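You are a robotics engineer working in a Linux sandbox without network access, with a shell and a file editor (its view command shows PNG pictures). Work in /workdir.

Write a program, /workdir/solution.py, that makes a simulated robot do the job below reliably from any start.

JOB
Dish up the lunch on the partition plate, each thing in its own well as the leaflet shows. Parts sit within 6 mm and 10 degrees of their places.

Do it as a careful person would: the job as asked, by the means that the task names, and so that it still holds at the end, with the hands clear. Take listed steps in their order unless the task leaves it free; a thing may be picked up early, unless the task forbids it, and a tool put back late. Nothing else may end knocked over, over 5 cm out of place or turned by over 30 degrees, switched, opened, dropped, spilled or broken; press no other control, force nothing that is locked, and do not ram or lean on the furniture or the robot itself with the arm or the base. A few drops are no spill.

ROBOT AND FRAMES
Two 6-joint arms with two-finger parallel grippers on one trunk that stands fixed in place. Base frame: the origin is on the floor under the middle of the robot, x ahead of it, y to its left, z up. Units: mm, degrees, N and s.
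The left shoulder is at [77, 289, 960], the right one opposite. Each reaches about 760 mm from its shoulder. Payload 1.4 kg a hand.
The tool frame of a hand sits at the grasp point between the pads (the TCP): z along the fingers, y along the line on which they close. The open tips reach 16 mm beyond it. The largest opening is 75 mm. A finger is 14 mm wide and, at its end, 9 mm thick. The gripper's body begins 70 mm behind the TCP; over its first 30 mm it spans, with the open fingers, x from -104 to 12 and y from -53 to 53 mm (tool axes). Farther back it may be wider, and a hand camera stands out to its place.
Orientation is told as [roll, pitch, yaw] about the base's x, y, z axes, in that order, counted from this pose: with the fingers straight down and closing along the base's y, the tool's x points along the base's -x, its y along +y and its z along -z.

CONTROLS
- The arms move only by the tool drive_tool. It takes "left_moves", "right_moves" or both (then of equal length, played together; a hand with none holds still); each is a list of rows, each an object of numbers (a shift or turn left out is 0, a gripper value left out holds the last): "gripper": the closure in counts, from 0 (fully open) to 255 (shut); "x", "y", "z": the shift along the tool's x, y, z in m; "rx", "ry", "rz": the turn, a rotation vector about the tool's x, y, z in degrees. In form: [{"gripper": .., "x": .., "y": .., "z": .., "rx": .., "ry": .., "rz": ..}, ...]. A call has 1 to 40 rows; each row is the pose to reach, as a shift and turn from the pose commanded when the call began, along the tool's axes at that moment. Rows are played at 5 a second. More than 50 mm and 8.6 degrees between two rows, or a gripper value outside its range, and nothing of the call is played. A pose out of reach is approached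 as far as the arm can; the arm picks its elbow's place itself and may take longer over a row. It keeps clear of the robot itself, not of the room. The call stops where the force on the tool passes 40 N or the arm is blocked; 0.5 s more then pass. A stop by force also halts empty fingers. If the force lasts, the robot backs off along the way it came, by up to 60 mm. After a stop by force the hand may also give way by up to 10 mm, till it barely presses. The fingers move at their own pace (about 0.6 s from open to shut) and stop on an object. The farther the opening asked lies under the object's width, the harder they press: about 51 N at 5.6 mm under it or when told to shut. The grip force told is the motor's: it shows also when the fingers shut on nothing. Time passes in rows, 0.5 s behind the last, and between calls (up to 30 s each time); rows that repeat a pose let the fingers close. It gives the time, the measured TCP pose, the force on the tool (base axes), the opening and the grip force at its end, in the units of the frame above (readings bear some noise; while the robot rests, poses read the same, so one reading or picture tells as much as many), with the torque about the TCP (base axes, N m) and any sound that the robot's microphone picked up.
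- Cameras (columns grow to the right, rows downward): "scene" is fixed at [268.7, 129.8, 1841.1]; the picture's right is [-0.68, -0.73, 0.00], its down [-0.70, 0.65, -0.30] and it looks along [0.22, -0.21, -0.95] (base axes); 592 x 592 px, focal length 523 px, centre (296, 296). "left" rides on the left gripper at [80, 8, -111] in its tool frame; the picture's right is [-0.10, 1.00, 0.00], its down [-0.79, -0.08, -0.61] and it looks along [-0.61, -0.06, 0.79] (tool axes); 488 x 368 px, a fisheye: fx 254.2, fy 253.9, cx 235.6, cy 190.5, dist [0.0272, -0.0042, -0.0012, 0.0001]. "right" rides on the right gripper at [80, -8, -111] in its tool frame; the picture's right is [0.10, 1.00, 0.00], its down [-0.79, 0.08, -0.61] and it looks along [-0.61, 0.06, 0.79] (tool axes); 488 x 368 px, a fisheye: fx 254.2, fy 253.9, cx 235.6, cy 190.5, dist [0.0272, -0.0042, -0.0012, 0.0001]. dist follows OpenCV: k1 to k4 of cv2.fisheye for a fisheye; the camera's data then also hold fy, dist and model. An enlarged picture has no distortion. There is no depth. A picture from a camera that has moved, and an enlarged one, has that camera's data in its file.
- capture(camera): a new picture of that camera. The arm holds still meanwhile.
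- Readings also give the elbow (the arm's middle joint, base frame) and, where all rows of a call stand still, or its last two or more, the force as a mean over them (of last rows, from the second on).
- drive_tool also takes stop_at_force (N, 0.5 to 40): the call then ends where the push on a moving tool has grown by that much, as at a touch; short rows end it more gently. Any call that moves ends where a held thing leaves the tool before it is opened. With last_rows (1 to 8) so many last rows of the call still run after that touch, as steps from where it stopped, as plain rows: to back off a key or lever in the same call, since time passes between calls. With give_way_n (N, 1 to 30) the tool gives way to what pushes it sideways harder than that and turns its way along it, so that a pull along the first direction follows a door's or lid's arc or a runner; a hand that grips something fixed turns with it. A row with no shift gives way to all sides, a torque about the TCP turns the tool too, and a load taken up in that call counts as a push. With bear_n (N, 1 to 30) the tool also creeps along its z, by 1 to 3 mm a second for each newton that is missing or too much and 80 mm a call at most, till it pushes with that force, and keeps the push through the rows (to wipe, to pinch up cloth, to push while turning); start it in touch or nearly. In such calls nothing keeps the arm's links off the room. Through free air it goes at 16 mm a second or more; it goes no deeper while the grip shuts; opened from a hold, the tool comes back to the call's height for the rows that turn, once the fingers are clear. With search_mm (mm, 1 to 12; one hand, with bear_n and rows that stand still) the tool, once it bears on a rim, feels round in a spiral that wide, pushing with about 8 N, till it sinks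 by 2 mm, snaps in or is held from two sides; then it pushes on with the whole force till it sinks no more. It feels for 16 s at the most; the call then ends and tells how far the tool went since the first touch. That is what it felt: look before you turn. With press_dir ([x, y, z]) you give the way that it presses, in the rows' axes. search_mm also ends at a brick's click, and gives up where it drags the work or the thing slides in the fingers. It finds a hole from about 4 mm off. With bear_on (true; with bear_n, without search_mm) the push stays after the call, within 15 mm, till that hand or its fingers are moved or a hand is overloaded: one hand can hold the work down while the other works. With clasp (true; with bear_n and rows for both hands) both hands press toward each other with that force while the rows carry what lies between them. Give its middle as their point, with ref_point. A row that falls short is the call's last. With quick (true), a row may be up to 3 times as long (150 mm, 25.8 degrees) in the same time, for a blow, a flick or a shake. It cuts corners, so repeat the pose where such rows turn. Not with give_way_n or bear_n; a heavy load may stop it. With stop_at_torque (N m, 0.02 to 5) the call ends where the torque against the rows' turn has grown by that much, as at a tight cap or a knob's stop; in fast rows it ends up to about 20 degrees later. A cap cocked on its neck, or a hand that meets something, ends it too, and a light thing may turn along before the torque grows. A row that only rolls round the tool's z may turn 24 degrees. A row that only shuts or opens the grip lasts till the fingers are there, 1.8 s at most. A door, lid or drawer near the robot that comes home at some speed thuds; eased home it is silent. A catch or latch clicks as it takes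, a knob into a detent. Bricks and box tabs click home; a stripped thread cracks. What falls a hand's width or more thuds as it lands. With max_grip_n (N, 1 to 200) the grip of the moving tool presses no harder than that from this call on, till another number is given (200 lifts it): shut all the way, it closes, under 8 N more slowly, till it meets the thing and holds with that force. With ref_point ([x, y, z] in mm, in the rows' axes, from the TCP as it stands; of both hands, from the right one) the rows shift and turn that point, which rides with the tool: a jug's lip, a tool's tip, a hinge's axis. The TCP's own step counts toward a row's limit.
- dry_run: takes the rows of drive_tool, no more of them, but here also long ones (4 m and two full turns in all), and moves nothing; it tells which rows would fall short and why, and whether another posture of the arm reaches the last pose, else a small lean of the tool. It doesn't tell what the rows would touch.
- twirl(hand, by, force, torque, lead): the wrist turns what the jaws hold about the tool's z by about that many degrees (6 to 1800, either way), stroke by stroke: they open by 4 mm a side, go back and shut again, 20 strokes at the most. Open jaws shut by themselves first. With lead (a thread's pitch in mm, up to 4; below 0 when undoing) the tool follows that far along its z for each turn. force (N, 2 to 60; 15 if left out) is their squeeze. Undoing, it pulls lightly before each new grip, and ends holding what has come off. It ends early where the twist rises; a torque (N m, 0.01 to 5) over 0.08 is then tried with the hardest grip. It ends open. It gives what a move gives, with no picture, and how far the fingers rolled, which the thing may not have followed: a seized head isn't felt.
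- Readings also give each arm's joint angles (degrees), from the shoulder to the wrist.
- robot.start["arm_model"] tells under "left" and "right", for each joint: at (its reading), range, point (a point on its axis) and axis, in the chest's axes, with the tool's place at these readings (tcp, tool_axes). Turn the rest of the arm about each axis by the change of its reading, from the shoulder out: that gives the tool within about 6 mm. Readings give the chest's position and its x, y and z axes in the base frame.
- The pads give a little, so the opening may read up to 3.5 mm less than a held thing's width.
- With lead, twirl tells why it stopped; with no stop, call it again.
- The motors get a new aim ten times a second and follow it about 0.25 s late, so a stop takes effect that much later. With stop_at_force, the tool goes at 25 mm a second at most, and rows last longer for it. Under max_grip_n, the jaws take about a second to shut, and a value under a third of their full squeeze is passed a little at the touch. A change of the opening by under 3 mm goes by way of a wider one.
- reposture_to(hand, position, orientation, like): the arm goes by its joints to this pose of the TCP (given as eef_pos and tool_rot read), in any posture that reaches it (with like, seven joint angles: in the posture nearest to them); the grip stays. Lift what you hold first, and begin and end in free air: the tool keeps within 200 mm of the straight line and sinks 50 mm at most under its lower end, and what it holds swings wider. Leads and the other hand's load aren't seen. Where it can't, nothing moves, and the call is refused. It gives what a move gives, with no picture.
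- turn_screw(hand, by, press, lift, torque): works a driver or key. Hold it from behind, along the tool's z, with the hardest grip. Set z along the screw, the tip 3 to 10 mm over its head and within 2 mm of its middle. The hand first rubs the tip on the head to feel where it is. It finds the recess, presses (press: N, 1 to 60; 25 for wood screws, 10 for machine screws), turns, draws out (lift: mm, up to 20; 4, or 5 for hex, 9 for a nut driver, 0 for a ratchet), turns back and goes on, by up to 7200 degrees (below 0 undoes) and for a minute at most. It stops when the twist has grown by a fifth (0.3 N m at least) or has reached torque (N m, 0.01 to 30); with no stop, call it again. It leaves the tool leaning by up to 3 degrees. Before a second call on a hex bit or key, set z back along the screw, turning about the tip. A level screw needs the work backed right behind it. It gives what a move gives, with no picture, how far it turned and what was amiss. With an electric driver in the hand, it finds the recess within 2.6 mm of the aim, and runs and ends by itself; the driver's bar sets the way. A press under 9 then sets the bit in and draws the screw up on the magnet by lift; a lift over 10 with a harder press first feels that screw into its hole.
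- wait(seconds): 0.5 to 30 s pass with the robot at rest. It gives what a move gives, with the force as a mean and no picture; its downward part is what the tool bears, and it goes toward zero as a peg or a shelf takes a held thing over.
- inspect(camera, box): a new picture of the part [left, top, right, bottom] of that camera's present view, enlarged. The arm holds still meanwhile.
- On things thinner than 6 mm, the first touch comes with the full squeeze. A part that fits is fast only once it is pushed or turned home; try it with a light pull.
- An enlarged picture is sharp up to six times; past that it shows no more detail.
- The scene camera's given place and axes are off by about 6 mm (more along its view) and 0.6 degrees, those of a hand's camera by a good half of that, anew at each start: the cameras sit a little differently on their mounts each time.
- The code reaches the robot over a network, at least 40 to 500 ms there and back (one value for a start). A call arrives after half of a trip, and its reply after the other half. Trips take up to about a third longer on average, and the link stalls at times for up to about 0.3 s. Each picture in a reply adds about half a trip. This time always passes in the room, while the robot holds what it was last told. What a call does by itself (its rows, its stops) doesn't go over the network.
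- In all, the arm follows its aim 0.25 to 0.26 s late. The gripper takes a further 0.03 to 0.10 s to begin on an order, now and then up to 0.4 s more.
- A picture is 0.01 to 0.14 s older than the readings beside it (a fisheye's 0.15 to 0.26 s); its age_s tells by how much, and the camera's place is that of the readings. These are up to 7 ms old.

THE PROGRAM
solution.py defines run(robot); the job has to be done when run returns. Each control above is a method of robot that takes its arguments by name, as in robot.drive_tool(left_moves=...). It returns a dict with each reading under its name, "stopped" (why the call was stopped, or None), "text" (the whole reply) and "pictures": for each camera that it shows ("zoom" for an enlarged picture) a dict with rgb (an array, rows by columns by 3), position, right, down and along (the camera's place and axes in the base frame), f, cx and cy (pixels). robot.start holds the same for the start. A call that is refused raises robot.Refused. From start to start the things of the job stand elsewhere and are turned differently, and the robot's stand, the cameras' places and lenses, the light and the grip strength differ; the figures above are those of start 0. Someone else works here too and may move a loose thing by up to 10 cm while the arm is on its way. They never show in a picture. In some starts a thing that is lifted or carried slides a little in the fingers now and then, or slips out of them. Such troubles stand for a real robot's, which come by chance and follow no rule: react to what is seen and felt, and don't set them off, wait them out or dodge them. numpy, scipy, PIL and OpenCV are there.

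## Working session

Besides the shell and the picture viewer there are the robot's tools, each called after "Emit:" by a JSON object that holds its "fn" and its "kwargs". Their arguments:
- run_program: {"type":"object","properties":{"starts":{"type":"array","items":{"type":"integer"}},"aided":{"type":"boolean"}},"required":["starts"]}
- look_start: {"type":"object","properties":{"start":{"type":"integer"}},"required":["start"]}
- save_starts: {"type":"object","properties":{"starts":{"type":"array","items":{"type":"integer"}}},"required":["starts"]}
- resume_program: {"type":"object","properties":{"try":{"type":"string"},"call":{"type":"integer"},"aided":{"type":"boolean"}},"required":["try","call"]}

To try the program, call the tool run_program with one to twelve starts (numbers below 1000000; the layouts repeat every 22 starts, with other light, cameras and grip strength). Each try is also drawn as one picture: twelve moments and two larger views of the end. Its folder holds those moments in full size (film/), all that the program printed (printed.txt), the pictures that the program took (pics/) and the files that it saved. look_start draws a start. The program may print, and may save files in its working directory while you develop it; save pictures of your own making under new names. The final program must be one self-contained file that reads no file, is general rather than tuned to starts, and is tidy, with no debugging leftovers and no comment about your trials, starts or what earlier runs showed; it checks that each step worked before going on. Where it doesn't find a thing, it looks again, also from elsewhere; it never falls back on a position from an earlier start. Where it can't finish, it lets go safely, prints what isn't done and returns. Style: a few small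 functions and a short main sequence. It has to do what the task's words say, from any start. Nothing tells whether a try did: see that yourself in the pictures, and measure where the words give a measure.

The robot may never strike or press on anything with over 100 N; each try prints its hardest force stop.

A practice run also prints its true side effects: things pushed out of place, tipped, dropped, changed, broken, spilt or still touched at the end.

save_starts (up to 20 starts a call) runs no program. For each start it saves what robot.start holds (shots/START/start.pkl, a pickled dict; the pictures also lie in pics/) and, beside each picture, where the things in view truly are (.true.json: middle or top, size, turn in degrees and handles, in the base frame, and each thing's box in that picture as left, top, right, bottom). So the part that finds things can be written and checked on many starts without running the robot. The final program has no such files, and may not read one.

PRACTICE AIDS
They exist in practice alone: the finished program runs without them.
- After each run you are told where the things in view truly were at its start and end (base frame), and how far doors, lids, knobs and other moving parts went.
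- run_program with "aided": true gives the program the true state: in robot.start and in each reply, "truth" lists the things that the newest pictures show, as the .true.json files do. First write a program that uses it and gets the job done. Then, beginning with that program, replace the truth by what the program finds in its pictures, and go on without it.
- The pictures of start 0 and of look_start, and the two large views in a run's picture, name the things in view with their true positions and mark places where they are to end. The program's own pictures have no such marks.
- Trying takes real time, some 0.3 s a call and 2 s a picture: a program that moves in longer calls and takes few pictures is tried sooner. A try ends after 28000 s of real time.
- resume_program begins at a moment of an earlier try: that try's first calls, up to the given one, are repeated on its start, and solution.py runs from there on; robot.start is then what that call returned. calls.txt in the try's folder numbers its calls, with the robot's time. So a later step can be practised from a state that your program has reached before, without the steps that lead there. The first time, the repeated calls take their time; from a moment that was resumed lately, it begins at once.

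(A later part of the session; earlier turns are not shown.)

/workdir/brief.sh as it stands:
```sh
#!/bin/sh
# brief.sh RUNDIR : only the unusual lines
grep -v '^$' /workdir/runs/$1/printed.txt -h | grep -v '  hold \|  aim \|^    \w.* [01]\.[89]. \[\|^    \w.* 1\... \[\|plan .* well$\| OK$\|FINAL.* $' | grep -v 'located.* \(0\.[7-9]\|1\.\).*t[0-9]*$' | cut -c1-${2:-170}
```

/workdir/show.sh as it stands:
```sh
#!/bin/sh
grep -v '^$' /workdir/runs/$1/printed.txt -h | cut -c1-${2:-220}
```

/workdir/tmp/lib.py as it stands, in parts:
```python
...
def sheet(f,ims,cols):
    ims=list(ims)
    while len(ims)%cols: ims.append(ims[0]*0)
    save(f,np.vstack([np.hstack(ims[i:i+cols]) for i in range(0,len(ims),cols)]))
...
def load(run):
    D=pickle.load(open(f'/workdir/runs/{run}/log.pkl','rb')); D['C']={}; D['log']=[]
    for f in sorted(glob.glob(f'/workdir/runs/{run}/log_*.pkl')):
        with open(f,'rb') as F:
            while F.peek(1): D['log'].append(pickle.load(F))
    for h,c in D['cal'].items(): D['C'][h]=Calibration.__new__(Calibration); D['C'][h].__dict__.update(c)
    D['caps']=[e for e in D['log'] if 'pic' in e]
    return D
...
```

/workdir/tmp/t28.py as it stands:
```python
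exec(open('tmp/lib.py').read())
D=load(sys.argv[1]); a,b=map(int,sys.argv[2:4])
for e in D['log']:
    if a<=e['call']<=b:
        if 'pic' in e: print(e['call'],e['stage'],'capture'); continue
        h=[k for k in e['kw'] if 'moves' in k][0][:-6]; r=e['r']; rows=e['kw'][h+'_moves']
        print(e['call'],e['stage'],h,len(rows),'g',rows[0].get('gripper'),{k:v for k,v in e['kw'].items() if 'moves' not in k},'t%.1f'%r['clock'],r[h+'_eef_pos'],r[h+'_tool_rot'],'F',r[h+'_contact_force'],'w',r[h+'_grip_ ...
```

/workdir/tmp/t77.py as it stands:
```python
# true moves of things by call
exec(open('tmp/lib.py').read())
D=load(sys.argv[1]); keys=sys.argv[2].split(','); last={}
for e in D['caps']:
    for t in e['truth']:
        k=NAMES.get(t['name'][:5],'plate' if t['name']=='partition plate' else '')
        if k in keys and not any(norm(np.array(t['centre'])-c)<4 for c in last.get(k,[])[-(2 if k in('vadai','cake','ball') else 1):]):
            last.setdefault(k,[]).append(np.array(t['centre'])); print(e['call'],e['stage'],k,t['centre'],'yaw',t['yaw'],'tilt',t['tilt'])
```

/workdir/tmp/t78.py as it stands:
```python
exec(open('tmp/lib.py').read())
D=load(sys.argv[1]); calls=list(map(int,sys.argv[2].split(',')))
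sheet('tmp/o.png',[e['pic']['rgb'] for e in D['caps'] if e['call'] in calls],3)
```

```bash
cd /workdir; for s in 15 17; do echo "== $s"; ./brief.sh 018_start$s 150 | grep -v '^    [a-z]' | head -50; done
```

```text
== 15
[70 164s] sweep
[84 232s] plate [389.2  69.9 764.    0.    0.   -0. ] [('left', 13, array([ 0.1, -0.2, -0.5,  0.4, -0.4, -2.1])), ('right', 13, array([ 0.6, -0.6, -0.
[160 396s] INJECTED DROP greens cup [395.4 288.  832.7]
greens cup: injected
[240 588s] INJECTED DROP tumbler [488.  -73.6 843. ]
tumbler: injected
rice bowl: stopped in row 17 (left hand): the held thing left the tool; the commanded pose is now the measured one
[346 826s] INJECTED DROP cashew cup [ 446.  -141.4  858.2]
cashew cup: injected
      !! 391 /put ['heard: thud']
[391 927s] INJECTED DROP vadai [421.8 199.3 869.9]
vadai: injected
[399 950s] located vadai 1.04 [428.8 182.6 772. ] t0 err [-0.  -0.7 -0.2] t0 off [ 14.6 -22.7   9.3] NOT
vadai: stopped in row 9 (left hand): the held thing left the tool; the commanded pose is now the measured one
[420 998s] located vadai 0.85 [420.2 194.1 769.8] t15 err [-0.2 -1.   1.8] t16 off [  5.4 -12.    7.3] NOT
[462 1093s] INJECTED DROP jaggery cake [368.9 160.7 822.7]
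jaggery cake: injected
[480 1134s] located jaggery cake 0.99 [383.7 127.5 803.6] t0 err [-0.3 -0.2 -0.1] t0 off [ 44.2 -78.2  41.9] NOT
[553 1282s] INJECTED DROP jaggery cake [364.5 175.9 856.4]
jaggery cake: injected
[572 1335s] located jaggery cake 0.90 [380.2 151.4 784.1] t43 err [ 0.  -0.4 -0.8] t42 off [ 41.2 -55.5   6.2] NOT
sesame ball: stopped in row 8 (left hand): the held thing left the tool; the commanded pose is now the measured one
[723 1679s] inspected []
[724 1690s] end, real 1677s cpu 234s rss 227
== 17
[69 184s] sweep
[69 184s] plate [488.7 -29.6 764.    0.    0.    0.1] [('left', 14, array([ 0.3,  0.1, -0.2,  1.3, -1.4, -2.7])), ('right', 14, array([ 0.5, -0.4, -0.
[87 254s] INJECTED DROP dal cup [472.8 301.2 831.2]
dal cup: injected
[135 380s]   HOLD? 0.00 55.3 [12.8 -0.8 10.9] 0.85 [310.  238.1 789.9] t19 err [-3.1  7.3  3.2] t20
[138 393s]   HOLD? 0.00 55.3 [12.8 -0.8 10.9] 0.85 [587.   41.3 821.5] t1 err [ 3.7  1.  -0.6] t1
[140 396s]   HOLD? 0.00 55.3 [12.8 -0.8 10.9] 0.85 [587.4  41.8 787.5] t0 err [ 3.9  4.9 -1.1] t2
[166 460s]   HOLD? 0.00 56.0 [12.6 -0.7 11.5] 1.01 [527.6 217.5 787.9] t1 err [-2.1  3.4 -2.1] t0
[167 464s] INJECTED DROP greens cup [537.4 199.3 839.5]
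greens cup: injected
[185 503s]   HOLD? 0.00 55.6 [13.4  0.3 11.3] 1.03 [529.4 218.2 788.8] t1 err [-0.9  3.6 -2.2] t0
[188 511s]   HOLD? 0.00 55.6 [13.4  0.3 11.3] 1.03 [586.  -29.9 822.3] t1 err [-2.8  1.6 -1.7] t1
[191 515s]   HOLD? 0.00 55.6 [13.4  0.3 11.3] 1.03 [586.5 -30.4 788.7] t0 err [-0.6  1.7 -0.9] t0
[217 580s]   HOLD? 0.00 55.6 [13.6 -0.6 10.2] 1.05 [351.9 365.  793.6] t0 err [3.7 0.  1.4] t0
[221 595s]   HOLD? 0.00 55.6 [13.6 -0.6 10.2] 1.05 [ 586.7 -100.4  821.6] t1 err [-4.4 -0.9 -2.1] t0
[223 599s]   HOLD? 0.00 55.6 [13.6 -0.6 10.2] 1.05 [ 584.2 -101.7  787.5] t0 err [-2.  1. -1.] t0
[250 671s] INJECTED DROP tumbler [722.   78.2 861.2]
tumbler: injected
[264 725s]   plan left [641.6 127.4 779.7] [ -8.6 -34.2  -1.1] rest [ 18.6 -18.   13.2] 150
[276 757s] INJECTED DROP tumbler [654.3 112.3 845.6]
tumbler: injected
[283 779s] located tumbler 0.66 [671.5 123.3 773.7] t84 err [ 0.4 -0.3 -1.3] t84
[283 779s]   plan left [646.4 127.8 780.8] [-11.9 -33.5  -0.8] rest [ 18.6 -18.   13.2] 150
[295 825s] INJECTED DROP tumbler [474.1 -28.8 830.5]
tumbler: injected
[303 844s] located tumbler 0.85 [474.1 -28.4 780.9] t85 err [1.4 0.2 0.4] t85 off [-112.9  146.1  -11.3] NOT
[318 892s] INJECTED DROP tumbler [ 519.  -138.7  858. ]
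tumbler: injected
[330 939s] located tumbler 0.58 [ 546.6 -196.6  788.9] t87 err [ 0.2 -0.3  0.8] t85 off [-42.1 -22.3  -2. ] NOT
[330 939s]   plan left [ 521.1 -175.2  796.2] [  0.1 -50.9 -40.1] rest [-21.8  34.7  13.2] -75
[359 1014s] located tumbler 0.89 [479.9 -33.1 780.7] t86 err [ 1.4 -0.2  0.1] t85 off [-107.9  140.8  -11.6] NOT
[401 1136s] INJECTED DROP rice bowl [477.1 -31.1 838.5]
rice bowl: injected
[409 1155s] located rice bowl 0.89 [482.6 -22.9 780.9] t7 err [ 0.9  0.2 -0.6] t8 off [6.4 7.2 5.4] NOT
[478 1322s] INJECTED DROP cashew cup [ 467.2 -193.1  814.4]
cashew cup: injected
[530 1462s] INJECTED DROP vadai [521.1  93.9 860.1]
vadai: injected
[537 1485s] located vadai 1.01 [531.7  75.9 772.9] t0 err [ 0.7  0.3 -0.3] t0 off [ 17.3 -29.7   9.2] NOT
jaggery cake: it is not where it was
[623 1713s] INJECTED DROP vadai [ 471.6 -156.8  827.5]
vadai: injected
[680 1873s] INJECTED DROP jaggery cake [448.5  82.8 827.5]
jaggery cake: injected
[693 1915s] located jaggery cake 0.69 [463.   58.7 771.3] t0 err [ 0.1  0.7 -0.7] t0 off [ 24.9 -47.9  -6.7] NOT
[792 2175s] INJECTED DROP sesame ball [ 379.8 -177.9  819.9]
sesame ball: injected
[805 2215s] located sesame ball 0.89 [ 384.5 -202.6  776.4] t0 err [ 1.   0.6 -3.4] t0 off [  7.  -38.4   6.6] NOT
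[834 2279s] inspected ['tumbler', 'vadai']
[845 2326s] end, real 2104s cpu 263s rss 228
```

```bash
cd /workdir; ./brief.sh 018_start16 150 | grep -v '^    [a-z]' | head -75
```

```text
[69 172s] sweep
[69 172s] plate [438.9 -30.7 764.    0.    0.    0. ] [('left', 13, array([-0.2, -0.4, -0.3,  2. , -0.2, -1.9])), ('right', 13, array([ 0.1, -0.7, -0.
[110 296s]   HOLD? 0.00 55.7 [14.6 -0.4 10.6] 0.86 [266.1 236.6 790.6] t21 err [-0.4  2.7  4.5] t21
[113 307s]   HOLD? 0.00 55.7 [14.6 -0.4 10.6] 0.86 [537.7  40.3 821.3] t0 err [ 1.6 -1.3  1. ] t0
[115 310s]   HOLD? 0.00 55.7 [14.6 -0.4 10.6] 0.86 [538.3  40.3 788.9] t0 err [1.4 1.  0.3] t1
[170 441s]   HOLD? 0.00 54.6 [12.3  0.4 10.7] 1.00 [374.6 375.8 793.6] t0 err [ 3.6 -1.4  1. ] t0
[171 446s] INJECTED DROP curd cup [394.7 363.4 832.1]
curd cup: injected
[190 489s]   HOLD? 0.00 54.8 [13.8 -0.6 11.7] 1.00 [382.3 373.6 793.3] t0 err [ 0.9 -0.2  1.3] t0
[193 505s]   HOLD? 0.00 54.8 [13.8 -0.6 11.7] 1.00 [ 536.  -100.9  820.4] t1 err [-2.5  2.6 -0.6] t1
[196 508s]   HOLD? 0.00 54.8 [13.8 -0.6 11.7] 1.00 [ 536.4 -103.   790.5] t0 err [-1.8  1.3  0.1] t1
[223 592s] INJECTED DROP tumbler [ 570.1 -131.1  845.1]
tumbler: injected
[247 674s] INJECTED DROP tumbler [593.4 -94.  858. ]
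tumbler: injected
[264 714s] INJECTED DROP tumbler [ 556.8 -150.7  860.6]
tumbler: injected
[270 732s]   not seen tumbler 0.00 [ 556.8 -150.7  796.9] t0 err [-125.9   -0.5   31.9] t85
[284 813s]   not seen tumbler 0.46 [ 682.2 -149.9  765.1] t81 err [ 0.2 -2.5 -0.5] t85
[290 842s]   not seen tumbler 0.51 [ 682.  -147.4  764.1] t86 err [-0.   0.  -1.5] t85
[323 912s] sweep
[328 952s] located tumbler 0.64 [ 684.8 -148.3  762.9] t83 err [ 2.8 -0.8 -2.8] t85
[341 1016s]   not seen tumbler 0.00 [767.2  16.8 786.1] t20 err [ 85.2 164.2  20.4] t85
[380 1111s] sweep
[385 1149s]   not seen tumbler 0.31 [ 725.4 -236.3  795.8] t85 err [ 43.4 -88.9  30.1] t85
[391 1176s]   not seen tumbler 0.00 [ 725.4 -236.3  795.8] t85 err [ 43.4 -88.9  30.1] t85
[395 1201s]   not seen tumbler 0.35 [ 681.5 -132.1  780.2] t0 err [-0.5 15.4 14.5] t85
[401 1232s]   not seen tumbler 0.32 [ 699.5 -138.4  780.5] t23 err [17.5  9.  14.8] t85
[405 1260s]   not seen tumbler 0.31 [ 681.5 -151.4  766.4] t82 err [-0.5 -4.   0.7] t85
[411 1292s]   not seen tumbler 0.36 [ 682.  -147.3  764.2] t86 err [-0.   0.2 -1.5] t85
[444 1370s] sweep
[449 1416s]   not seen tumbler 0.00 [ 219.9 -283.7  771.3] t82 err [-462.1 -136.3    5.6] t85
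[455 1439s]   not seen tumbler 0.00 [ 219.9 -283.7  771.3] t82 err [-462.1 -136.3    5.6] t85
[459 1467s]   not seen tumbler 0.36 [ 673.1 -125.2  786.6] t0 err [-8.9 22.2 20.9] t85
[465 1500s]   not seen tumbler 0.27 [ 687.3 -127.   783.3] t9 err [ 5.3 20.4 17.7] t85
[469 1526s]   not seen tumbler 0.30 [ 696.6 -345.3  779.3] t0 err [  14.6 -197.9   13.6] t85
[479 1582s]   not seen tumbler 0.00 [ 495.2 -498.2  780.4] t86 err [-186.8 -350.8   14.7] t85
[479 1582s] located tumbler 0.36 [ 673.1 -125.2  786.6] t0 err [-8.9 22.2 20.9] t85
tumbler: it is not where it was
[488 1619s]   not seen tumbler 0.37 [ 673.2 -125.4  783.6] t0 err [-8.8 20.9 17.6] t85
[494 1648s]   not seen tumbler 0.00 [ 673.2 -125.4  783.6] t0 err [-8.8 20.9 17.6] t85
[527 1717s] sweep
[539 1794s]   not seen tumbler 0.31 [747.3  22.3 794.3] t27 err [ 65.3 168.6  28.3] t85
[550 1850s]   not seen tumbler 0.39 [ 664.  -137.9  792.2] t0 err [-18.    8.3  26.2] t85
[556 1880s]   not seen tumbler 0.00 [ 664.  -137.9  792.2] t0 err [-18.    8.3  26.2] t85
[560 1908s]   not seen tumbler 0.31 [ 726.6 -237.5  795.2] t83 err [ 44.6 -91.2  29.2] t85
[566 1940s]   not seen tumbler 0.00 [ 726.6 -237.5  795.2] t83 err [ 44.6 -91.2  29.2] t85
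[599 2014s] sweep
[604 2055s]   not seen tumbler 0.00 [ 220.1 -283.1  772.4] t78 err [-461.9 -136.9    6.4] t85
[610 2076s]   not seen tumbler 0.00 [ 220.1 -283.1  772.4] t78 err [-461.9 -136.9    6.4] t85
[614 2096s]   not seen tumbler 0.00 [ 346.  -181.7  806.6] t17 err [-336.7  -34.3   40.9] t85
[620 2118s]   not seen tumbler 0.00 [ 346.  -181.7  806.6] t17 err [-336.9  -33.4   41. ] t85
[624 2138s]   not seen tumbler 0.00 [431.7 111.  792.8] t11 err [-249.1  259.2   26.6] t85
[630 2160s]   not seen tumbler 0.00 [431.7 111.  792.8] t11 err [-249.5  258.9   27.3] t85
[630 2160s] located tumbler 0.39 [ 664.  -137.9  792.2] t0 err [-17.3   9.9  26.8] t85
tumbler: it is not where it was
[639 2196s]   not seen tumbler 0.37 [ 667.2 -137.6  791.4] t0 err [-15.    8.8  25.4] t85
[645 2223s]   not seen tumbler 0.00 [ 667.2 -137.6  791.4] t0 err [-15.    8.8  25.4] t85
[678 2296s] sweep
[683 2327s]   not seen tumbler 0.00 [ 239.4 -451.   785.2] t88 err [-442.8 -304.7   19.2] t85
[689 2344s]   not seen tumbler 0.00 [ 239.4 -451.   785.2] t88 err [-442.8 -304.7   19.2] t85
[693 2365s]   not seen tumbler 0.37 [ 664.5 -131.8  789.5] t7 err [-17.7  14.6  23.5] t85
[699 2390s]   not seen tumbler 0.00 [ 664.5 -131.8  789.5] t7 err [-17.7  14.6  23.5] t85
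[703 2410s]   not seen tumbler 0.31 [ 683.1 -150.2  764.7] t81 err [ 0.8 -3.9 -1.3] t85
[709 2436s]   not seen tumbler 0.36 [ 682.3 -147.8  764.3] t86 err [ 0.1 -1.5 -1.7] t85
[742 2507s] sweep
[747 2537s]   not seen tumbler 0.00 [ 219.9 -282.9  771.4] t81 err [-462.4 -136.6    5.4] t85
[753 2556s]   not seen tumbler 0.00 [ 219.9 -282.9  771.4] t81 err [-462.4 -136.6    5.4] t85
[757 2577s]   not seen tumbler 0.35 [ 696.  -114.2  775.7] t23 err [13.8 32.2  9.7] t85
[763 2602s]   not seen tumbler 0.30 [ 712.4 -106.1  769.4] t0 err [30.2 40.3  3.4] t85
[767 2624s]   not seen tumbler 0.00 [ 345.7 -182.   806.9] t17 err [-337.3  -33.6   41.3] t85
[773 2649s]   not seen tumbler 0.00 [ 345.7 -182.   806.9] t17 err [-337.2  -33.9   41.3] t85
[773 2649s] located tumbler 0.37 [ 667.2 -137.6  791.4] t0 err [-15.7  10.6  25.8] t85
tumbler: the fingers shut on nothing
[790 2701s]   not seen tumbler 0.00 [ 667.2 -137.6  791.4] t0 err [-15.    8.3  25.4] t85
```

```bash
cd /workdir; export OMP_NUM_THREADS=1; for s in 18 19 3; do echo "== $s"; ./brief.sh 018_start$s 130 | grep -v '^    [a-z]\|HOLD? 0.00\|: injected\|not seen.* 0.00 \|sweep$' | head -42; python3 tmp/t77.py 018_start$s tumbler,plate | grep -v '/put' | head -16; done; python3 tmp/t78.py 018_start16 281,283,285,287,289,325,327,331,333
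```

```text
== 18
[68 161s] plate [438.4 119.7 764.    0.    0.    0.1] [('left', 14, array([-0.1, -0.2, -0.4,  0.3,  0.2, -0.8])), ('right', 14, ar
[72 205s]   plan left [679.4 209.8 768.8] [  0.  -47.    0.3] rest [-3.2 34.7 13.2] -105
[83 233s] INJECTED DROP tumbler [497.3 128.  821.1]
[135 388s]   not seen tumbler 0.43 [403.3 101.1 785.6] t82 err [0.5 1.3 1.1] t76
[142 411s] located tumbler 0.56 [404.1 101.1 786. ] t80 err [0.3 0.5 1.7] t76 off [-134.   125.5   -6. ] NOT
dal cup: it is not where it was
[173 499s] INJECTED DROP dal cup [531.1 276.7 820.2]
[180 517s] located dal cup 0.97 [523.9 292.1 781.7] t0 err [ 0.2  0.1 -0.6] t0 off [-14.1  28.1   9.3] NOT
[253 655s] INJECTED DROP greens cup [543.5 125.  831.6]
[260 674s] located greens cup 0.94 [549.3 137.6 782.6] t1 err [-0.  -0.2 -0.1] t0 off [11.7 17.8  9.7] NOT
[315 787s]   not seen tumbler 0.45 [403.5 102.1 786.5] t81 err [-0.   2.   2.1] t76
[322 811s] located tumbler 0.58 [404.  100.6 785.7] t80 err [0.6 0.  1.4] t76 off [-133.7  125.    -6.4] NOT
[335 839s] INJECTED DROP tumbler [481.5  22.5 860.8]
[386 995s] located tumbler 0.58 [478.5   2.2 791.8] t87 err [ 0.3 -0.3  1.4] t85 off [-58.   27.6  -0.3] NOT
[399 1030s] INJECTED DROP tumbler [422.9 -41.2 865.3]
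[405 1046s] located tumbler 0.61 [425.5 -49.7 790.2] t84 err [-0.3 -1.6  1.5] t85 off [-112.6  -25.6   -1.2] NOT
[577 1455s]   plan right [ 537.6 -319.5  768.6] [  2.3  -0.8 -80.8] rest [-100.  -95.    0.] 0
[587 1472s] INJECTED DROP vadai [ 534.1 -292.5  782.9]
[594 1491s]   plan right [ 536.6 -318.4  769.5] [  2.5   1.4 -80.7] rest [-100.  -95.    0.] 0
[617 1540s] located vadai 1.20 [337.5  27.6 774.6] t0 err [0.3 0.4 0.5] t0 off [-126.4 -227.3   -9. ] NOT
[688 1709s] INJECTED DROP spoon [438.5  54.5 865.4]
[738 1818s]   not seen spoon 0.46 [494.2  24.9 770.1] t3 err [  6.9  -0.6 -13.2] t15
[745 1836s] located spoon 0.55 [491.   25.1 777.6] t7 err [ 2.2 -1.8 -6.1] t15 off [164.2 -94.8  15.4] NOT
spoon: it is not where it was
[755 1873s] located spoon 0.75 [491.2  27.6 778.7] t11 err [ 2.3  1.2 -3.8] t15 off [164.3 -91.8  17.7] NOT
[766 1890s]   HOLD? 0.20 11.6 [ 3.  10.6 25.6] 0.75 [491.4  20.2 791.4] t13 err [-0.5 -0.2  1.9] t68
[768 1898s]   HOLD? 0.09 9.2 [ 3.  10.6 25.6] 0.75 [328.9 131.5 819.3] t3 err [-183.   112.2   44.8] t83
[770 1901s]   HOLD? 0.15 9.2 [ 3.  10.6 25.6] 0.75 [337.4 138.1 796.6] t5 err [-174.4  118.9   22.1] t83
spoon: stopped in row 5 (right hand): the force on the tool passed its limit at 42 N (the readings are from after the stop); the c
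[951 2330s] located spoon None
Stopped: the spoon has fallen, and may lie anywhere in the way
Not done: the spoon is not seen in its well.
Not done: the sesame ball is not seen in its well.
Not done: the sesame ball is not seen in its well.
[951 2330s] end, real 2331s cpu 381s rss 227
FINAL curd cup [4.7 0.  2.8] tilt 9  BAD
FINAL tumbler [-42.3  59.   37.2] tilt 76  BAD
FINAL rice bowl [ 37.5 -57.   10. ] tilt 0  BAD
FINAL spoon [ 187.  -114.     8.5] tilt 91 yaw -5 BAD
FINAL sesame ball [ -79. -348.  -14.] tilt 0  BAD
FINAL sesame ball [-79. -78. -14.] tilt 0  BAD
3 /survey plate [440.0, 120.0, 757.0] yaw -90.0 tilt 0
3 /survey tumbler [684.0, 212.0, 766.0] yaw -92.0 tilt 85
82 /pick tumbler [681.0, 211.0, 787.0] yaw -92.0 tilt 86
86 /recover tumbler [405.0, 101.0, 784.0] yaw 48.0 tilt 76
333 /pick tumbler [399.0, 103.0, 807.0] yaw 38.0 tilt 76
337 /recover tumbler [481.0, 4.0, 790.0] yaw 34.0 tilt 85
398 /pick tumbler [478.0, 4.0, 813.0] yaw 35.0 tilt 85
401 /recover tumbler [427.0, -48.0, 789.0] yaw 70.0 tilt 85
415 /pick tumbler [421.0, -51.0, 812.0] yaw 70.0 tilt 85
426 /locate tumbler [540.0, -25.0, 791.0] yaw 124.0 tilt 0
766 /pick tumbler [523.0, -11.0, 804.0] yaw 131.0 tilt 23
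779 /recover plate [450.0, 111.0, 757.0] yaw -90.0 tilt 0
779 /recover tumbler [511.0, 34.0, 833.0] yaw 143.0 tilt 22
781 /locate tumbler [519.0, 47.0, 835.0] yaw 120.0 tilt 30
783 /locate tumbler [516.0, 50.0, 833.0] yaw 124.0 tilt 22
786 /locate tumbler [516.0, 32.0, 835.0] yaw 135.0 tilt 35
== 19
[70 168s] plate [389.2  19.6 764.    0.    0.    0. ] [('left', 13, array([-0. , -0.1, -0.3,  0.1,  0.5,  1.7])), ('right', 13, ar
[74 211s]   plan left [655.6 220.2 769.3] [  1.2 -36.6   9.4] rest [ 5.5 31.1 13.2] -120
[86 241s] INJECTED DROP tumbler [503.5  68.9 813.8]
[93 258s] located tumbler 0.89 [525.6  64.2 789.8] t84 err [-0.2  0.3  1.1] t85 off [ 36.5 188.3  -1.6] NOT
[140 374s]   HOLD? 0.39 54.1 [ 2.3  0.7 14.1] 1.04 [477.7  95.5 788. ] t2 err [19.4 -8.6 -6.1] t45
[140 374s] plate refit failed
[148 391s] plate refit failed
[154 407s] plate refit failed
[154 407s]   not seen rasam cup 0.35 [486.6  93.5 782.4] t0 err [ 37.2 -11.5  -8.7] t56
[192 485s] plate refit failed
[199 502s] plate refit failed
[199 502s]   not seen rasam cup 0.33 [485.8  94.1 772.2] t0 err [ 36.4 -11.  -18.9] t56
[238 587s] plate refit failed
[244 604s] plate refit failed
[244 604s]   not seen rasam cup 0.37 [485.8  94.1 772.2] t0 err [ 36.4 -11.  -18.9] t56
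[262 648s] plate refit failed
greens cup: the plate is not where it was
[284 701s] INJECTED DROP greens cup [395.  285.  866.8]
[319 786s]   plan left [214.9 382.7 782.7] [0.4 5.7 0.1] rest [-72.  74.   0.] 0
[330 810s] INJECTED DROP curd cup [356.5  89.5 834.1]
[339 830s] located curd cup 0.84 [356.   96.1 782.1] t0 err [ 0.1  0.  -1.2] t0 off [-174.4  151.8    8.6] NOT
[491 1290s]   not seen tumbler 0.31 [625.3 -91.7 783. ] t22 err [  87.  -157.5   -2.7] t72
[502 1353s]   not seen tumbler 0.26 [ 624.3 -261.2  789.5] t0 err [  86.  -327.     3.8] t72
[516 1417s]   not seen tumbler 0.33 [ 608.6 -302.3  779.7] t0 err [  70.4 -368.    -6. ] t72
[522 1442s]   not seen tumbler 0.27 [ 619.5 -303.3  773.9] t0 err [  81.3 -369.   -11.8] t72
[560 1542s]   not seen tumbler 0.28 [ 602.  -346.7  785.3] t0 err [  63.8 -412.5   -0.4] t72
[570 1583s]   not seen tumbler 0.32 [ 652.3 -383.4  787. ] t78 err [ 114.1 -449.2    1.3] t72
[580 1624s]   not seen tumbler 0.31 [ 618.5 -311.1  769.2] t0 err [  80.3 -376.8  -16.5] t72
[586 1651s] located tumbler 0.33 [ 608.6 -302.3  779.7] t0 err [  70.4 -368.    -6. ] t72
tumbler: it is not where it was
[595 1688s]   not seen tumbler 0.35 [ 606.9 -305.6  782.6] t0 err [  69.4 -372.1   -3.4] t72
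[601 1714s]   not seen tumbler 0.29 [ 614.9 -305.5  778.7] t0 err [  77.3 -372.    -7.3] t72
[639 1815s]   not seen tumbler 0.27 [604.  -99.5 783.8] t0 err [  66.5 -166.1   -2.2] t72
[666 1944s]   not seen tumbler 0.27 [ 582.  -344.4  770.8] t88 err [  44.5 -411.   -15.2] t72
[704 2043s]   not seen tumbler 0.33 [ 609.3 -302.5  779.1] t0 err [  71.7 -369.1   -6.9] t72
[710 2065s]   not seen tumbler 0.27 [ 619.9 -303.   773.7] t0 err [  82.3 -369.5  -12.3] t72
[731 2131s] located tumbler 0.35 [ 606.9 -305.6  782.6] t0 err [  69.4 -372.1   -3.4] t72
tumbler: the fingers shut on nothing
[813 2361s]   not seen tumbler 0.29 [ 584.1 -340.6  797.8] t0 err [  46.7 -407.1   11.8] t72
[880 2558s]   not seen tumbler 0.29 [606.3 -88.  783. ] t22 err [  68.7 -153.1   -2.9] t72
[886 2581s]   not seen tumbler 0.27 [617.2 -97.8 778.1] t0 err [  79.6 -162.9   -7.8] t72
[925 2685s]   not seen tumbler 0.27 [ 609.1 -343.3  780.9] t0 err [  71.5 -408.4   -5.1] t72
3 /survey plate [390.0, 20.0, 757.0] yaw -90.0 tilt 0
3 /survey tumbler [659.0, 220.0, 765.0] yaw 102.0 tilt 86
85 /pick tumbler [658.0, 220.0, 788.0] yaw 101.0 tilt 86
89 /recover tumbler [526.0, 64.0, 789.0] yaw 48.0 tilt 85
146 /locate plate [424.0, 11.0, 757.0] yaw -95.0 tilt 0
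146 /locate tumbler [546.0, 54.0, 790.0] yaw 51.0 tilt 63
312 /locate tumbler [539.0, 66.0, 786.0] yaw 53.0 tilt 72
== 3
[82 246s] plate [442.2  75.5 764.    0.    0.   -0.3] [('left', 14, array([ 0.1, -0.6, -0.3, -3.2, -1.2, -2. ])), ('right', 14, ar
[88 268s]   plan left [701.7 239.5 769.2] [  3.2 -47.2  10.7] rest [-3.2 34.7 13.2] -105
[92 291s]   plan left [662.1 282.1 774.7] [ -0. -45. -20.] rest [-72. -74.   0.] 0
[103 307s]   HOLD? 0.41 55.3 [11.6  0.5 12.8] 1.00 [661.3 282.5 776.8] t1 err [-1.   2.1 -2.2] t1
[104 313s] INJECTED DROP greens cup [537.5 100.  830.2]
[120 349s] located greens cup 1.00 [574.7 144.3 782.4] t0 err [-0.9  0.2 -0. ] t0 off [32.8 68.2  9.8] NOT
[124 364s]   plan left [676.8 237.1 768.9] [ -2.9 -48.2  15.1] rest [-21.8  34.7  13.2] -75
[135 393s] INJECTED DROP tumbler [627.1 163.1 847.1]
[149 440s]   plan left [631.6 194.6 780.6] [-11.6 -38.7   1. ] rest [-3.2 34.7 13.2] -105
[175 500s] located tumbler 0.99 [427.7  72.1 780.4] t86 err [ 0.1 -0.2 -0.2] t85 off [-113.2  141.8  -11.9] NOT
[192 539s] INJECTED DROP dal cup [421.8 383.5 827.2]
[230 616s]   plan left [271.  358.8 782.5] [-0.2  1.8 -0. ] rest [-100.   95.    0.] 0
[240 633s] INJECTED DROP rasam cup [291.7 342.6 796.1]
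[247 650s]   plan left [270.5 347.4 782. ] [-0.1  2.8 -0. ] rest [-100.   95.    0.] 0
[272 698s] located rasam cup 1.19 [342.7 169.7 783. ] t0 err [-1.   0.3  0.2] t0 off [-200.3   22.2   10. ] NOT
[309 787s] located rasam cup 0.97 [563.9 140.2 804.3] t0 err [ 0.5 -0.7 -1.2] t0 off [24.2 -6.7 31.7] NOT
[318 804s]   HOLD? 0.12 55.2 [12.9  1.5 12.5] 0.97 [563.2 141.3 827. ] t0 err [-0.4  1.4  0.5] t1
[322 810s]   HOLD? 0.42 54.9 [12.4  1.7 12.6] 0.97 [547.3 145.4 794. ] t2 err [ 2.3 -1.2 -1.5] t5
[331 830s] located rasam cup 0.99 [539.  148.3 794.7] t0 err [ 1.1 -0.8 -0.1] t0 off [-1.2  0.2 22.7] NOT
[353 872s] located rasam cup 0.94 [538.5 149.1 795.1] t0 err [ 0.8 -0.7 -0.1] t0 off [-1.5  1.3 22.8] NOT
[375 914s] located rasam cup 0.97 [538.4 149.5 794.7] t0 err [ 1.1 -0.1 -0.2] t0 off [-1.2  0.9 22.7] NOT
[397 957s] located rasam cup 0.97 [538.3 150.1 794.8] t0 err [ 1.4 -0.9  0. ] t0 off [-0.9  1.1 22.9] NOT
[420 1002s] located rasam cup 0.96 [537.6 150.9 794.9] t0 err [ 1.1 -0.3 -0.2] t0 off [-1.2  1.7 22.7] NOT
[442 1044s] located rasam cup 0.97 [538.1 150.7 794.8] t0 err [ 0.8 -0.7 -0. ] t0 off [-0.5  1.3 22.8] NOT
[586 1324s] located greens cup None
[603 1368s]   HOLD? 0.38 55.8 [10.2  0.3 14.7] 0.76 [539.2   7.9 819. ] t1 err [ 4.2 -4.6  1.2] t22
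[605 1370s]   HOLD? 0.29 55.8 [10.2  0.3 14.7] 0.76 [538.7   3.7 791.3] t1 err [ 5.3 -3.  -2.3] t22
[614 1390s] located curd cup 0.72 [536.2   8.  778.3] t14 err [1.5 0.8 0.7] t14 off [-2.   3.1  4.5] NOT
[627 1421s] INJECTED DROP curd cup [534.4   8.3 806.4]
[638 1459s] located tumbler 0.75 [426.6  78.  780.7] t86 err [ 1.3  1.8 -0.2] t85 off [-112.1  144.1  -12. ] NOT
[650 1484s] INJECTED DROP tumbler [425.8  77.2 889.7]
[658 1510s] located tumbler 0.78 [424.4  72.6 781.8] t83 err [-0.2 -1.3  1.2] t85 off [-113.5  141.   -10.5] NOT
tumbler: it is not where it was
[668 1549s]   not seen tumbler 0.53 [425.3  77.3 782.1] t86 err [-0.1  1.1  1.2] t85
[674 1574s]   not seen tumbler 0.52 [425.3  77.1 781.1] t86 err [0.2 1.  0.6] t85
[738 1784s] located tumbler 0.53 [425.3  77.3 782.1] t86 err [0.2 1.1 1.6] t85 off [-113.1  143.4  -10.2] NOT
[750 1815s] INJECTED DROP tumbler [451.4  29.1 870.6]
[800 1974s] located tumbler 0.57 [423.4  32.9 786. ] t77 err [ 2.2 -1.  -1.8] t71 off [-114.8  101.3   -6.5] NOT
[813 2007s] INJECTED DROP tumbler [442.3  20.2 865. ]
[825 2054s] located tumbler 0.55 [403.4  46.1 790.6] t73 err [0.8 2.2 4.2] t71 off [-135.   112.9   -1.6] NOT
[836 2073s]   HOLD? 0.47 56.6 [-19.5   0.5  29.3] 0.55 [402.9  41.4 812. ] t73 err [ 1.3 -1.4  2.6] t71
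[899 2215s] INJECTED DROP spice powder cup [ 431.6 -148.2  859.3]
3 /survey plate [443.0, 76.0, 757.0] yaw -90.0 tilt 0
3 /survey tumbler [705.0, 242.0, 766.0] yaw -79.0 tilt 85
103 /pick tumbler [709.0, 244.0, 765.0] yaw -79.0 tilt 86
134 /pick tumbler [707.0, 244.0, 785.0] yaw -79.0 tilt 87
138 /recover tumbler [663.0, 190.0, 771.0] yaw -95.0 tilt 95
160 /pick tumbler [662.0, 191.0, 793.0] yaw -95.0 tilt 95
173 /locate tumbler [429.0, 74.0, 780.0] yaw 163.0 tilt 85
649 /pick tumbler [426.0, 75.0, 801.0] yaw 163.0 tilt 85
652 /recover tumbler [427.0, 75.0, 780.0] yaw 163.0 tilt 85
749 /pick tumbler [424.0, 74.0, 802.0] yaw 160.0 tilt 85
752 /recover tumbler [424.0, 35.0, 787.0] yaw -166.0 tilt 71
812 /pick tumbler [423.0, 36.0, 809.0] yaw -167.0 tilt 71
815 /recover tumbler [405.0, 43.0, 786.0] yaw -34.0 tilt 71
836 /pick tumbler [404.0, 42.0, 809.0] yaw -33.0 tilt 71
847 /locate tumbler [541.0, -68.0, 791.0] yaw -7.0 tilt 0
1161 /pick/aim tumbler [547.0, -68.0, 794.0] yaw -17.0 tilt 9
```

View /workdir/tmp/o.png

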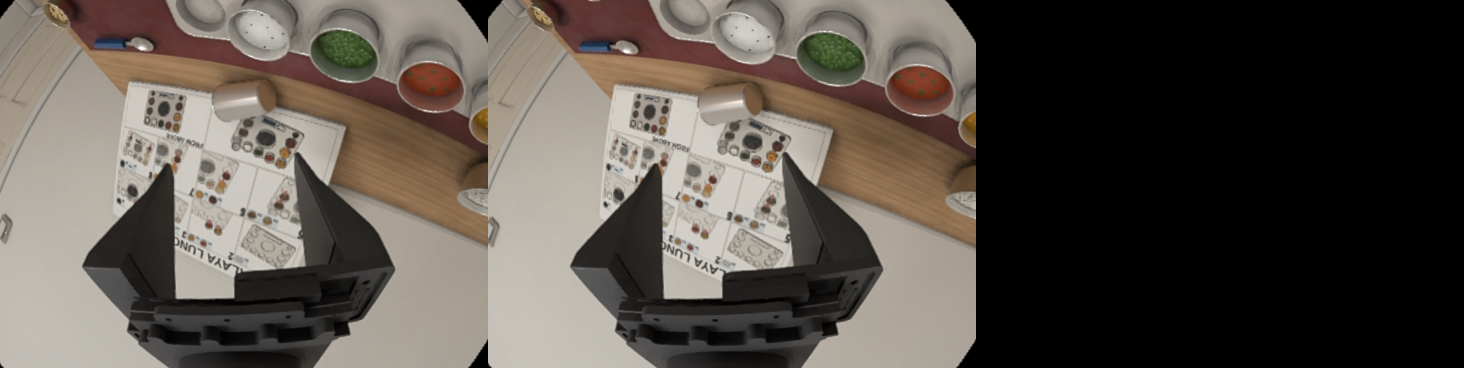

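```bash
cd /workdir; export OMP_NUM_THREADS=1; for r in runs/015_* runs/017_* runs/018_*; do echo -n "$(basename $r):$(grep -c 'left the tool' $r/printed.txt)/$(grep -c '  plan' $r/printed.txt) "; done; echo; grep -h 'left the tool' runs/01[578]*/printed.txt | cut -c1-48 | sort | tr '\n' ';' | sed 's/ stopped in//g; s/ hand)[^;]*//g'; echo; ./show.sh 018_start18 170 | grep -A12 '^\[755'; ./show.sh 018_start3 170 | tail -48 | head -34; python3 tmp/t28.py 018_start18 756 772 | cut -c1-190;  python3 - <<'E'
exec(open('tmp/lib.py').read())
A=load('018_start18'); B=load('018_start3')
a=[e for e in A['caps'] if 750<=e['call']<=771]; b=[e for e in B['caps'] if 1150<=e['call']<=1172]
print([e['call'] for e in a],[e['call'] for e in b])
sheet('tmp/o.png',[e['pic']['rgb'] for e in a[-6:]+b[-6:]],3)
E
```

```text
015_start0:1/30 015_start11:0/16 015_start4:1/16 015_start6:0/17 015_start7:0/37 015_start9:0/16 017_start0:2/19 017_start12:0/16 017_start13:0/15 017_start14:1/16 017_start3:0/18 017_start5:2/32 018_start15:3/23 018_start16:0/21 018_start17:0/29 018_start18:0/23 018_start19:0/12 018_start3:0/37 
curd cup: row 12 (left;curd cup: row 14 (left;greens cup: row 5 (left;rice bowl: row 17 (left;rice bowl: row 8 (left;rice bowl: row 9 (left;sesame ball: row 18 (right;sesame ball: row 8 (left;tumbler: row 40 (left;vadai: row 9 (left;
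[755 1873s] located spoon 0.75 [491.2  27.6 778.7] t11 err [ 2.3  1.2 -3.8] t15 off [164.3 -91.8  17.7] NOT
[755 1873s]   plan right [485.5   8.8 795.9] [ -4.9 -24.6  52. ] well
[757 1880s]   aim [-1.1  2.6 -1.3]
[766 1890s]   HOLD? 0.20 11.6 [ 3.  10.6 25.6] 0.75 [491.4  20.2 791.4] t13 err [-0.5 -0.2  1.9] t68
[768 1898s]   HOLD? 0.09 9.2 [ 3.  10.6 25.6] 0.75 [328.9 131.5 819.3] t3 err [-183.   112.2   44.8] t83
[770 1901s]   HOLD? 0.15 9.2 [ 3.  10.6 25.6] 0.75 [337.4 138.1 796.6] t5 err [-174.4  118.9   22.1] t83
spoon: stopped in row 5 (right hand): the force on the tool passed its limit at 42 N (the readings are from after the stop); the commanded pose is now the measured one
[783 1939s]   not seen spoon 0.00 [487.7  59.4 834.3] t6 err [-36.8  63.5  64.6] t91
[791 1969s]   not seen spoon 0.00 [487.7  59.4 834.3] t6 err [-36.8  61.7  62.9] t91
[825 2030s] sweep
[829 2044s]   not seen spoon 0.00 [525.8  -1.8 766.6] t1 err [ 2.4  2.1 -5. ] t91
[836 2062s]   not seen spoon 0.00 [525.8  -1.8 766.6] t1 err [ 1.9  0.4 -4.5] t91
[870 2126s] sweep
[874 2140s]   not seen spoon 0.00 [527.4  -3.7 764.5] t3 err [ 3.9  0.2 -6.1] t91
  File "solution.py", line 1592, in g
    r = f(*a, **k); after(r, *a); return r
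  File "solution.py", line 1338, in locate
    best = Fit(None, 0.0, 0) if thing.pose is None else self.confirm(thing, thing.pose)
                                                        ~~~~~~~~~~~~^^^^^^^^^^^^^^^^^^^
  File "solution.py", line 1326, in confirm
    self.update(self.look_at(before, spins), thing)
                ~~~~~~~~~~~~^^^^^^^^^^^^^^^
  File "solution.py", line 1180, in look_at
    return [self.view_from(arm, pose) for pose, cost in options[arm] if cost < TOO_COSTLY]
            ~~~~~~~~~~~~~~^^^^^^^^^^^
  File "solution.py", line 1172, in view_from
    self.travel(arm, pose, OPEN)
    ~~~~~~~~~~~^^^^^^^^^^^^^^^^^
  File "solution.py", line 1169, in travel
    arm.travel(goal, self.boxes(), opening)
    ~~~~~~~~~~^^^^^^^^^^^^^^^^^^^^^^^^^^^^^
  File "solution.py", line 1077, in travel
    self.drive(self.calibration.reading(self.path(start, *ends, goal, goal, goal)), opening)
    ~~~~~~~~~~^^^^^^^^^^^^^^^^^^^^^^^^^^^^^^^^^^^^^^^^^^^^^^^^^^^^^^^^^^^^^^^^^^^^^^^^^^^^^^
  File "solution.py", line 1027, in drive
    self.play(rows, part[-1], options)
    ~~~~~~~~~^^^^^^^^^^^^^^^^^^^^^^^^^
  File "solution.py", line 1643, in play
    _play(self, rows, aim, options)
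    ~~~~~^^^^^^^^^^^^^^^^^^^^^^^^^^
  File "solution.py", line 1033, in play
    reply = self.robot.drive_tool(**{self.hand + "_moves": rows}, **options)
  File "solution.py", line 1569, in drive_tool
    if S.calls > 1250: raise RuntimeError('dev cap')
                       ^^^^^^^^^^^^^^^^^^^^^^^^^^^^^
RuntimeError: dev cap
[1251 3046s] end, real 3050s cpu 503s rss 227
FINAL dal cup [-4.1  2.7  3.8] tilt 14  BAD
756 /pick/aim right 24 g 0 {} t1879.7 [489.0, 11.6, 833.3] [-6.9, -24.3, 55.4] F [0.3, 0.4, 0.3] w 74.8 0.3 
757 /pick/aim capture
758 /pick right 2 g 119 {'max_grip_n': 200} t1881.1 [488.2, 11.0, 831.2] [-6.9, -24.3, 55.4] F [-0.5, 0.2, 0.8] w 39.6 0.1 
759 /pick right 2 g None {} t1882.1 [487.4, 15.0, 825.6] [-7.1, -23.7, 55.5] F [-1.8, -2.2, 0.6] w 39.6 0.1 
760 /pick right 1 g None {} t1883.0 [488.0, 14.4, 824.6] [-7.2, -23.4, 55.2] F [-2.3, -1.5, -0.7] w 39.7 0.0 
761 /pick right 1 g None {} t1883.8 [486.9, 13.1, 823.7] [-6.7, -23.6, 55.1] F [0.9, 1.1, -1.3] w 39.7 0.0 
762 /pick right 4 g None {'stop_at_force': 25} t1885.4 [491.9, 15.4, 809.1] [-7.5, -24.6, 55.2] F [-0.8, -0.7, 5.1] w 39.5 0.0 
763 /pick right 2 g None {'stop_at_force': 25} t1886.5 [496.3, 16.7, 804.5] [-9.1, -25.7, 56.3] F [-3.5, 0.9, 16.9] w 39.4 0.0 
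764 /pick right 2 g 255 {'max_grip_n': 25} t1888.9 [503.3, 15.7, 805.3] [-10.9, -26.1, 57.0] F [-1.3, -1.4, 12.0] w 14.7 21.1 
765 /pick right 4 g None {} t1890.4 [496.1, 10.4, 819.2] [-10.5, -24.5, 56.7] F [2.3, -1.7, 0.4] w 11.6 20.8 
766 /pick capture
767 /put right 30 g None {} t1897.8 [343.5, 120.3, 841.6] [-7.4, -39.8, 97.5] F [-2.2, 0.5, 3.6] w 9.2 21.4 
768 /put capture
769 /put right 7 g None {'stop_at_force': 25} t1900.9 [351.4, 126.4, 818.8] [-10.3, -41.3, 99.3] F [-4.4, -2.9, 19.4] w 9.2 21.4 
770 /put capture
771 /put right 7 g None {'stop_at_force': 25} t1903.8 [351.4, 127.7, 806.1] [-10.8, -41.5, 99.8] F [-7.2, -9.2, 33.8] w 9.5 23.0 
772 /put right 7 g None {'stop_at_force': 25} t1905.3 [357.3, 141.3, 818.5] [-14.6, -45.2, 103.6] F [-1.5, -0.8, 6.7] w 9.6 23.8 stopped in row 5 (right hand): the force on the tool passed i
[751, 753, 755, 757, 766, 768, 770] [1151, 1153, 1155, 1157, 1159, 1161, 1162, 1171]
```

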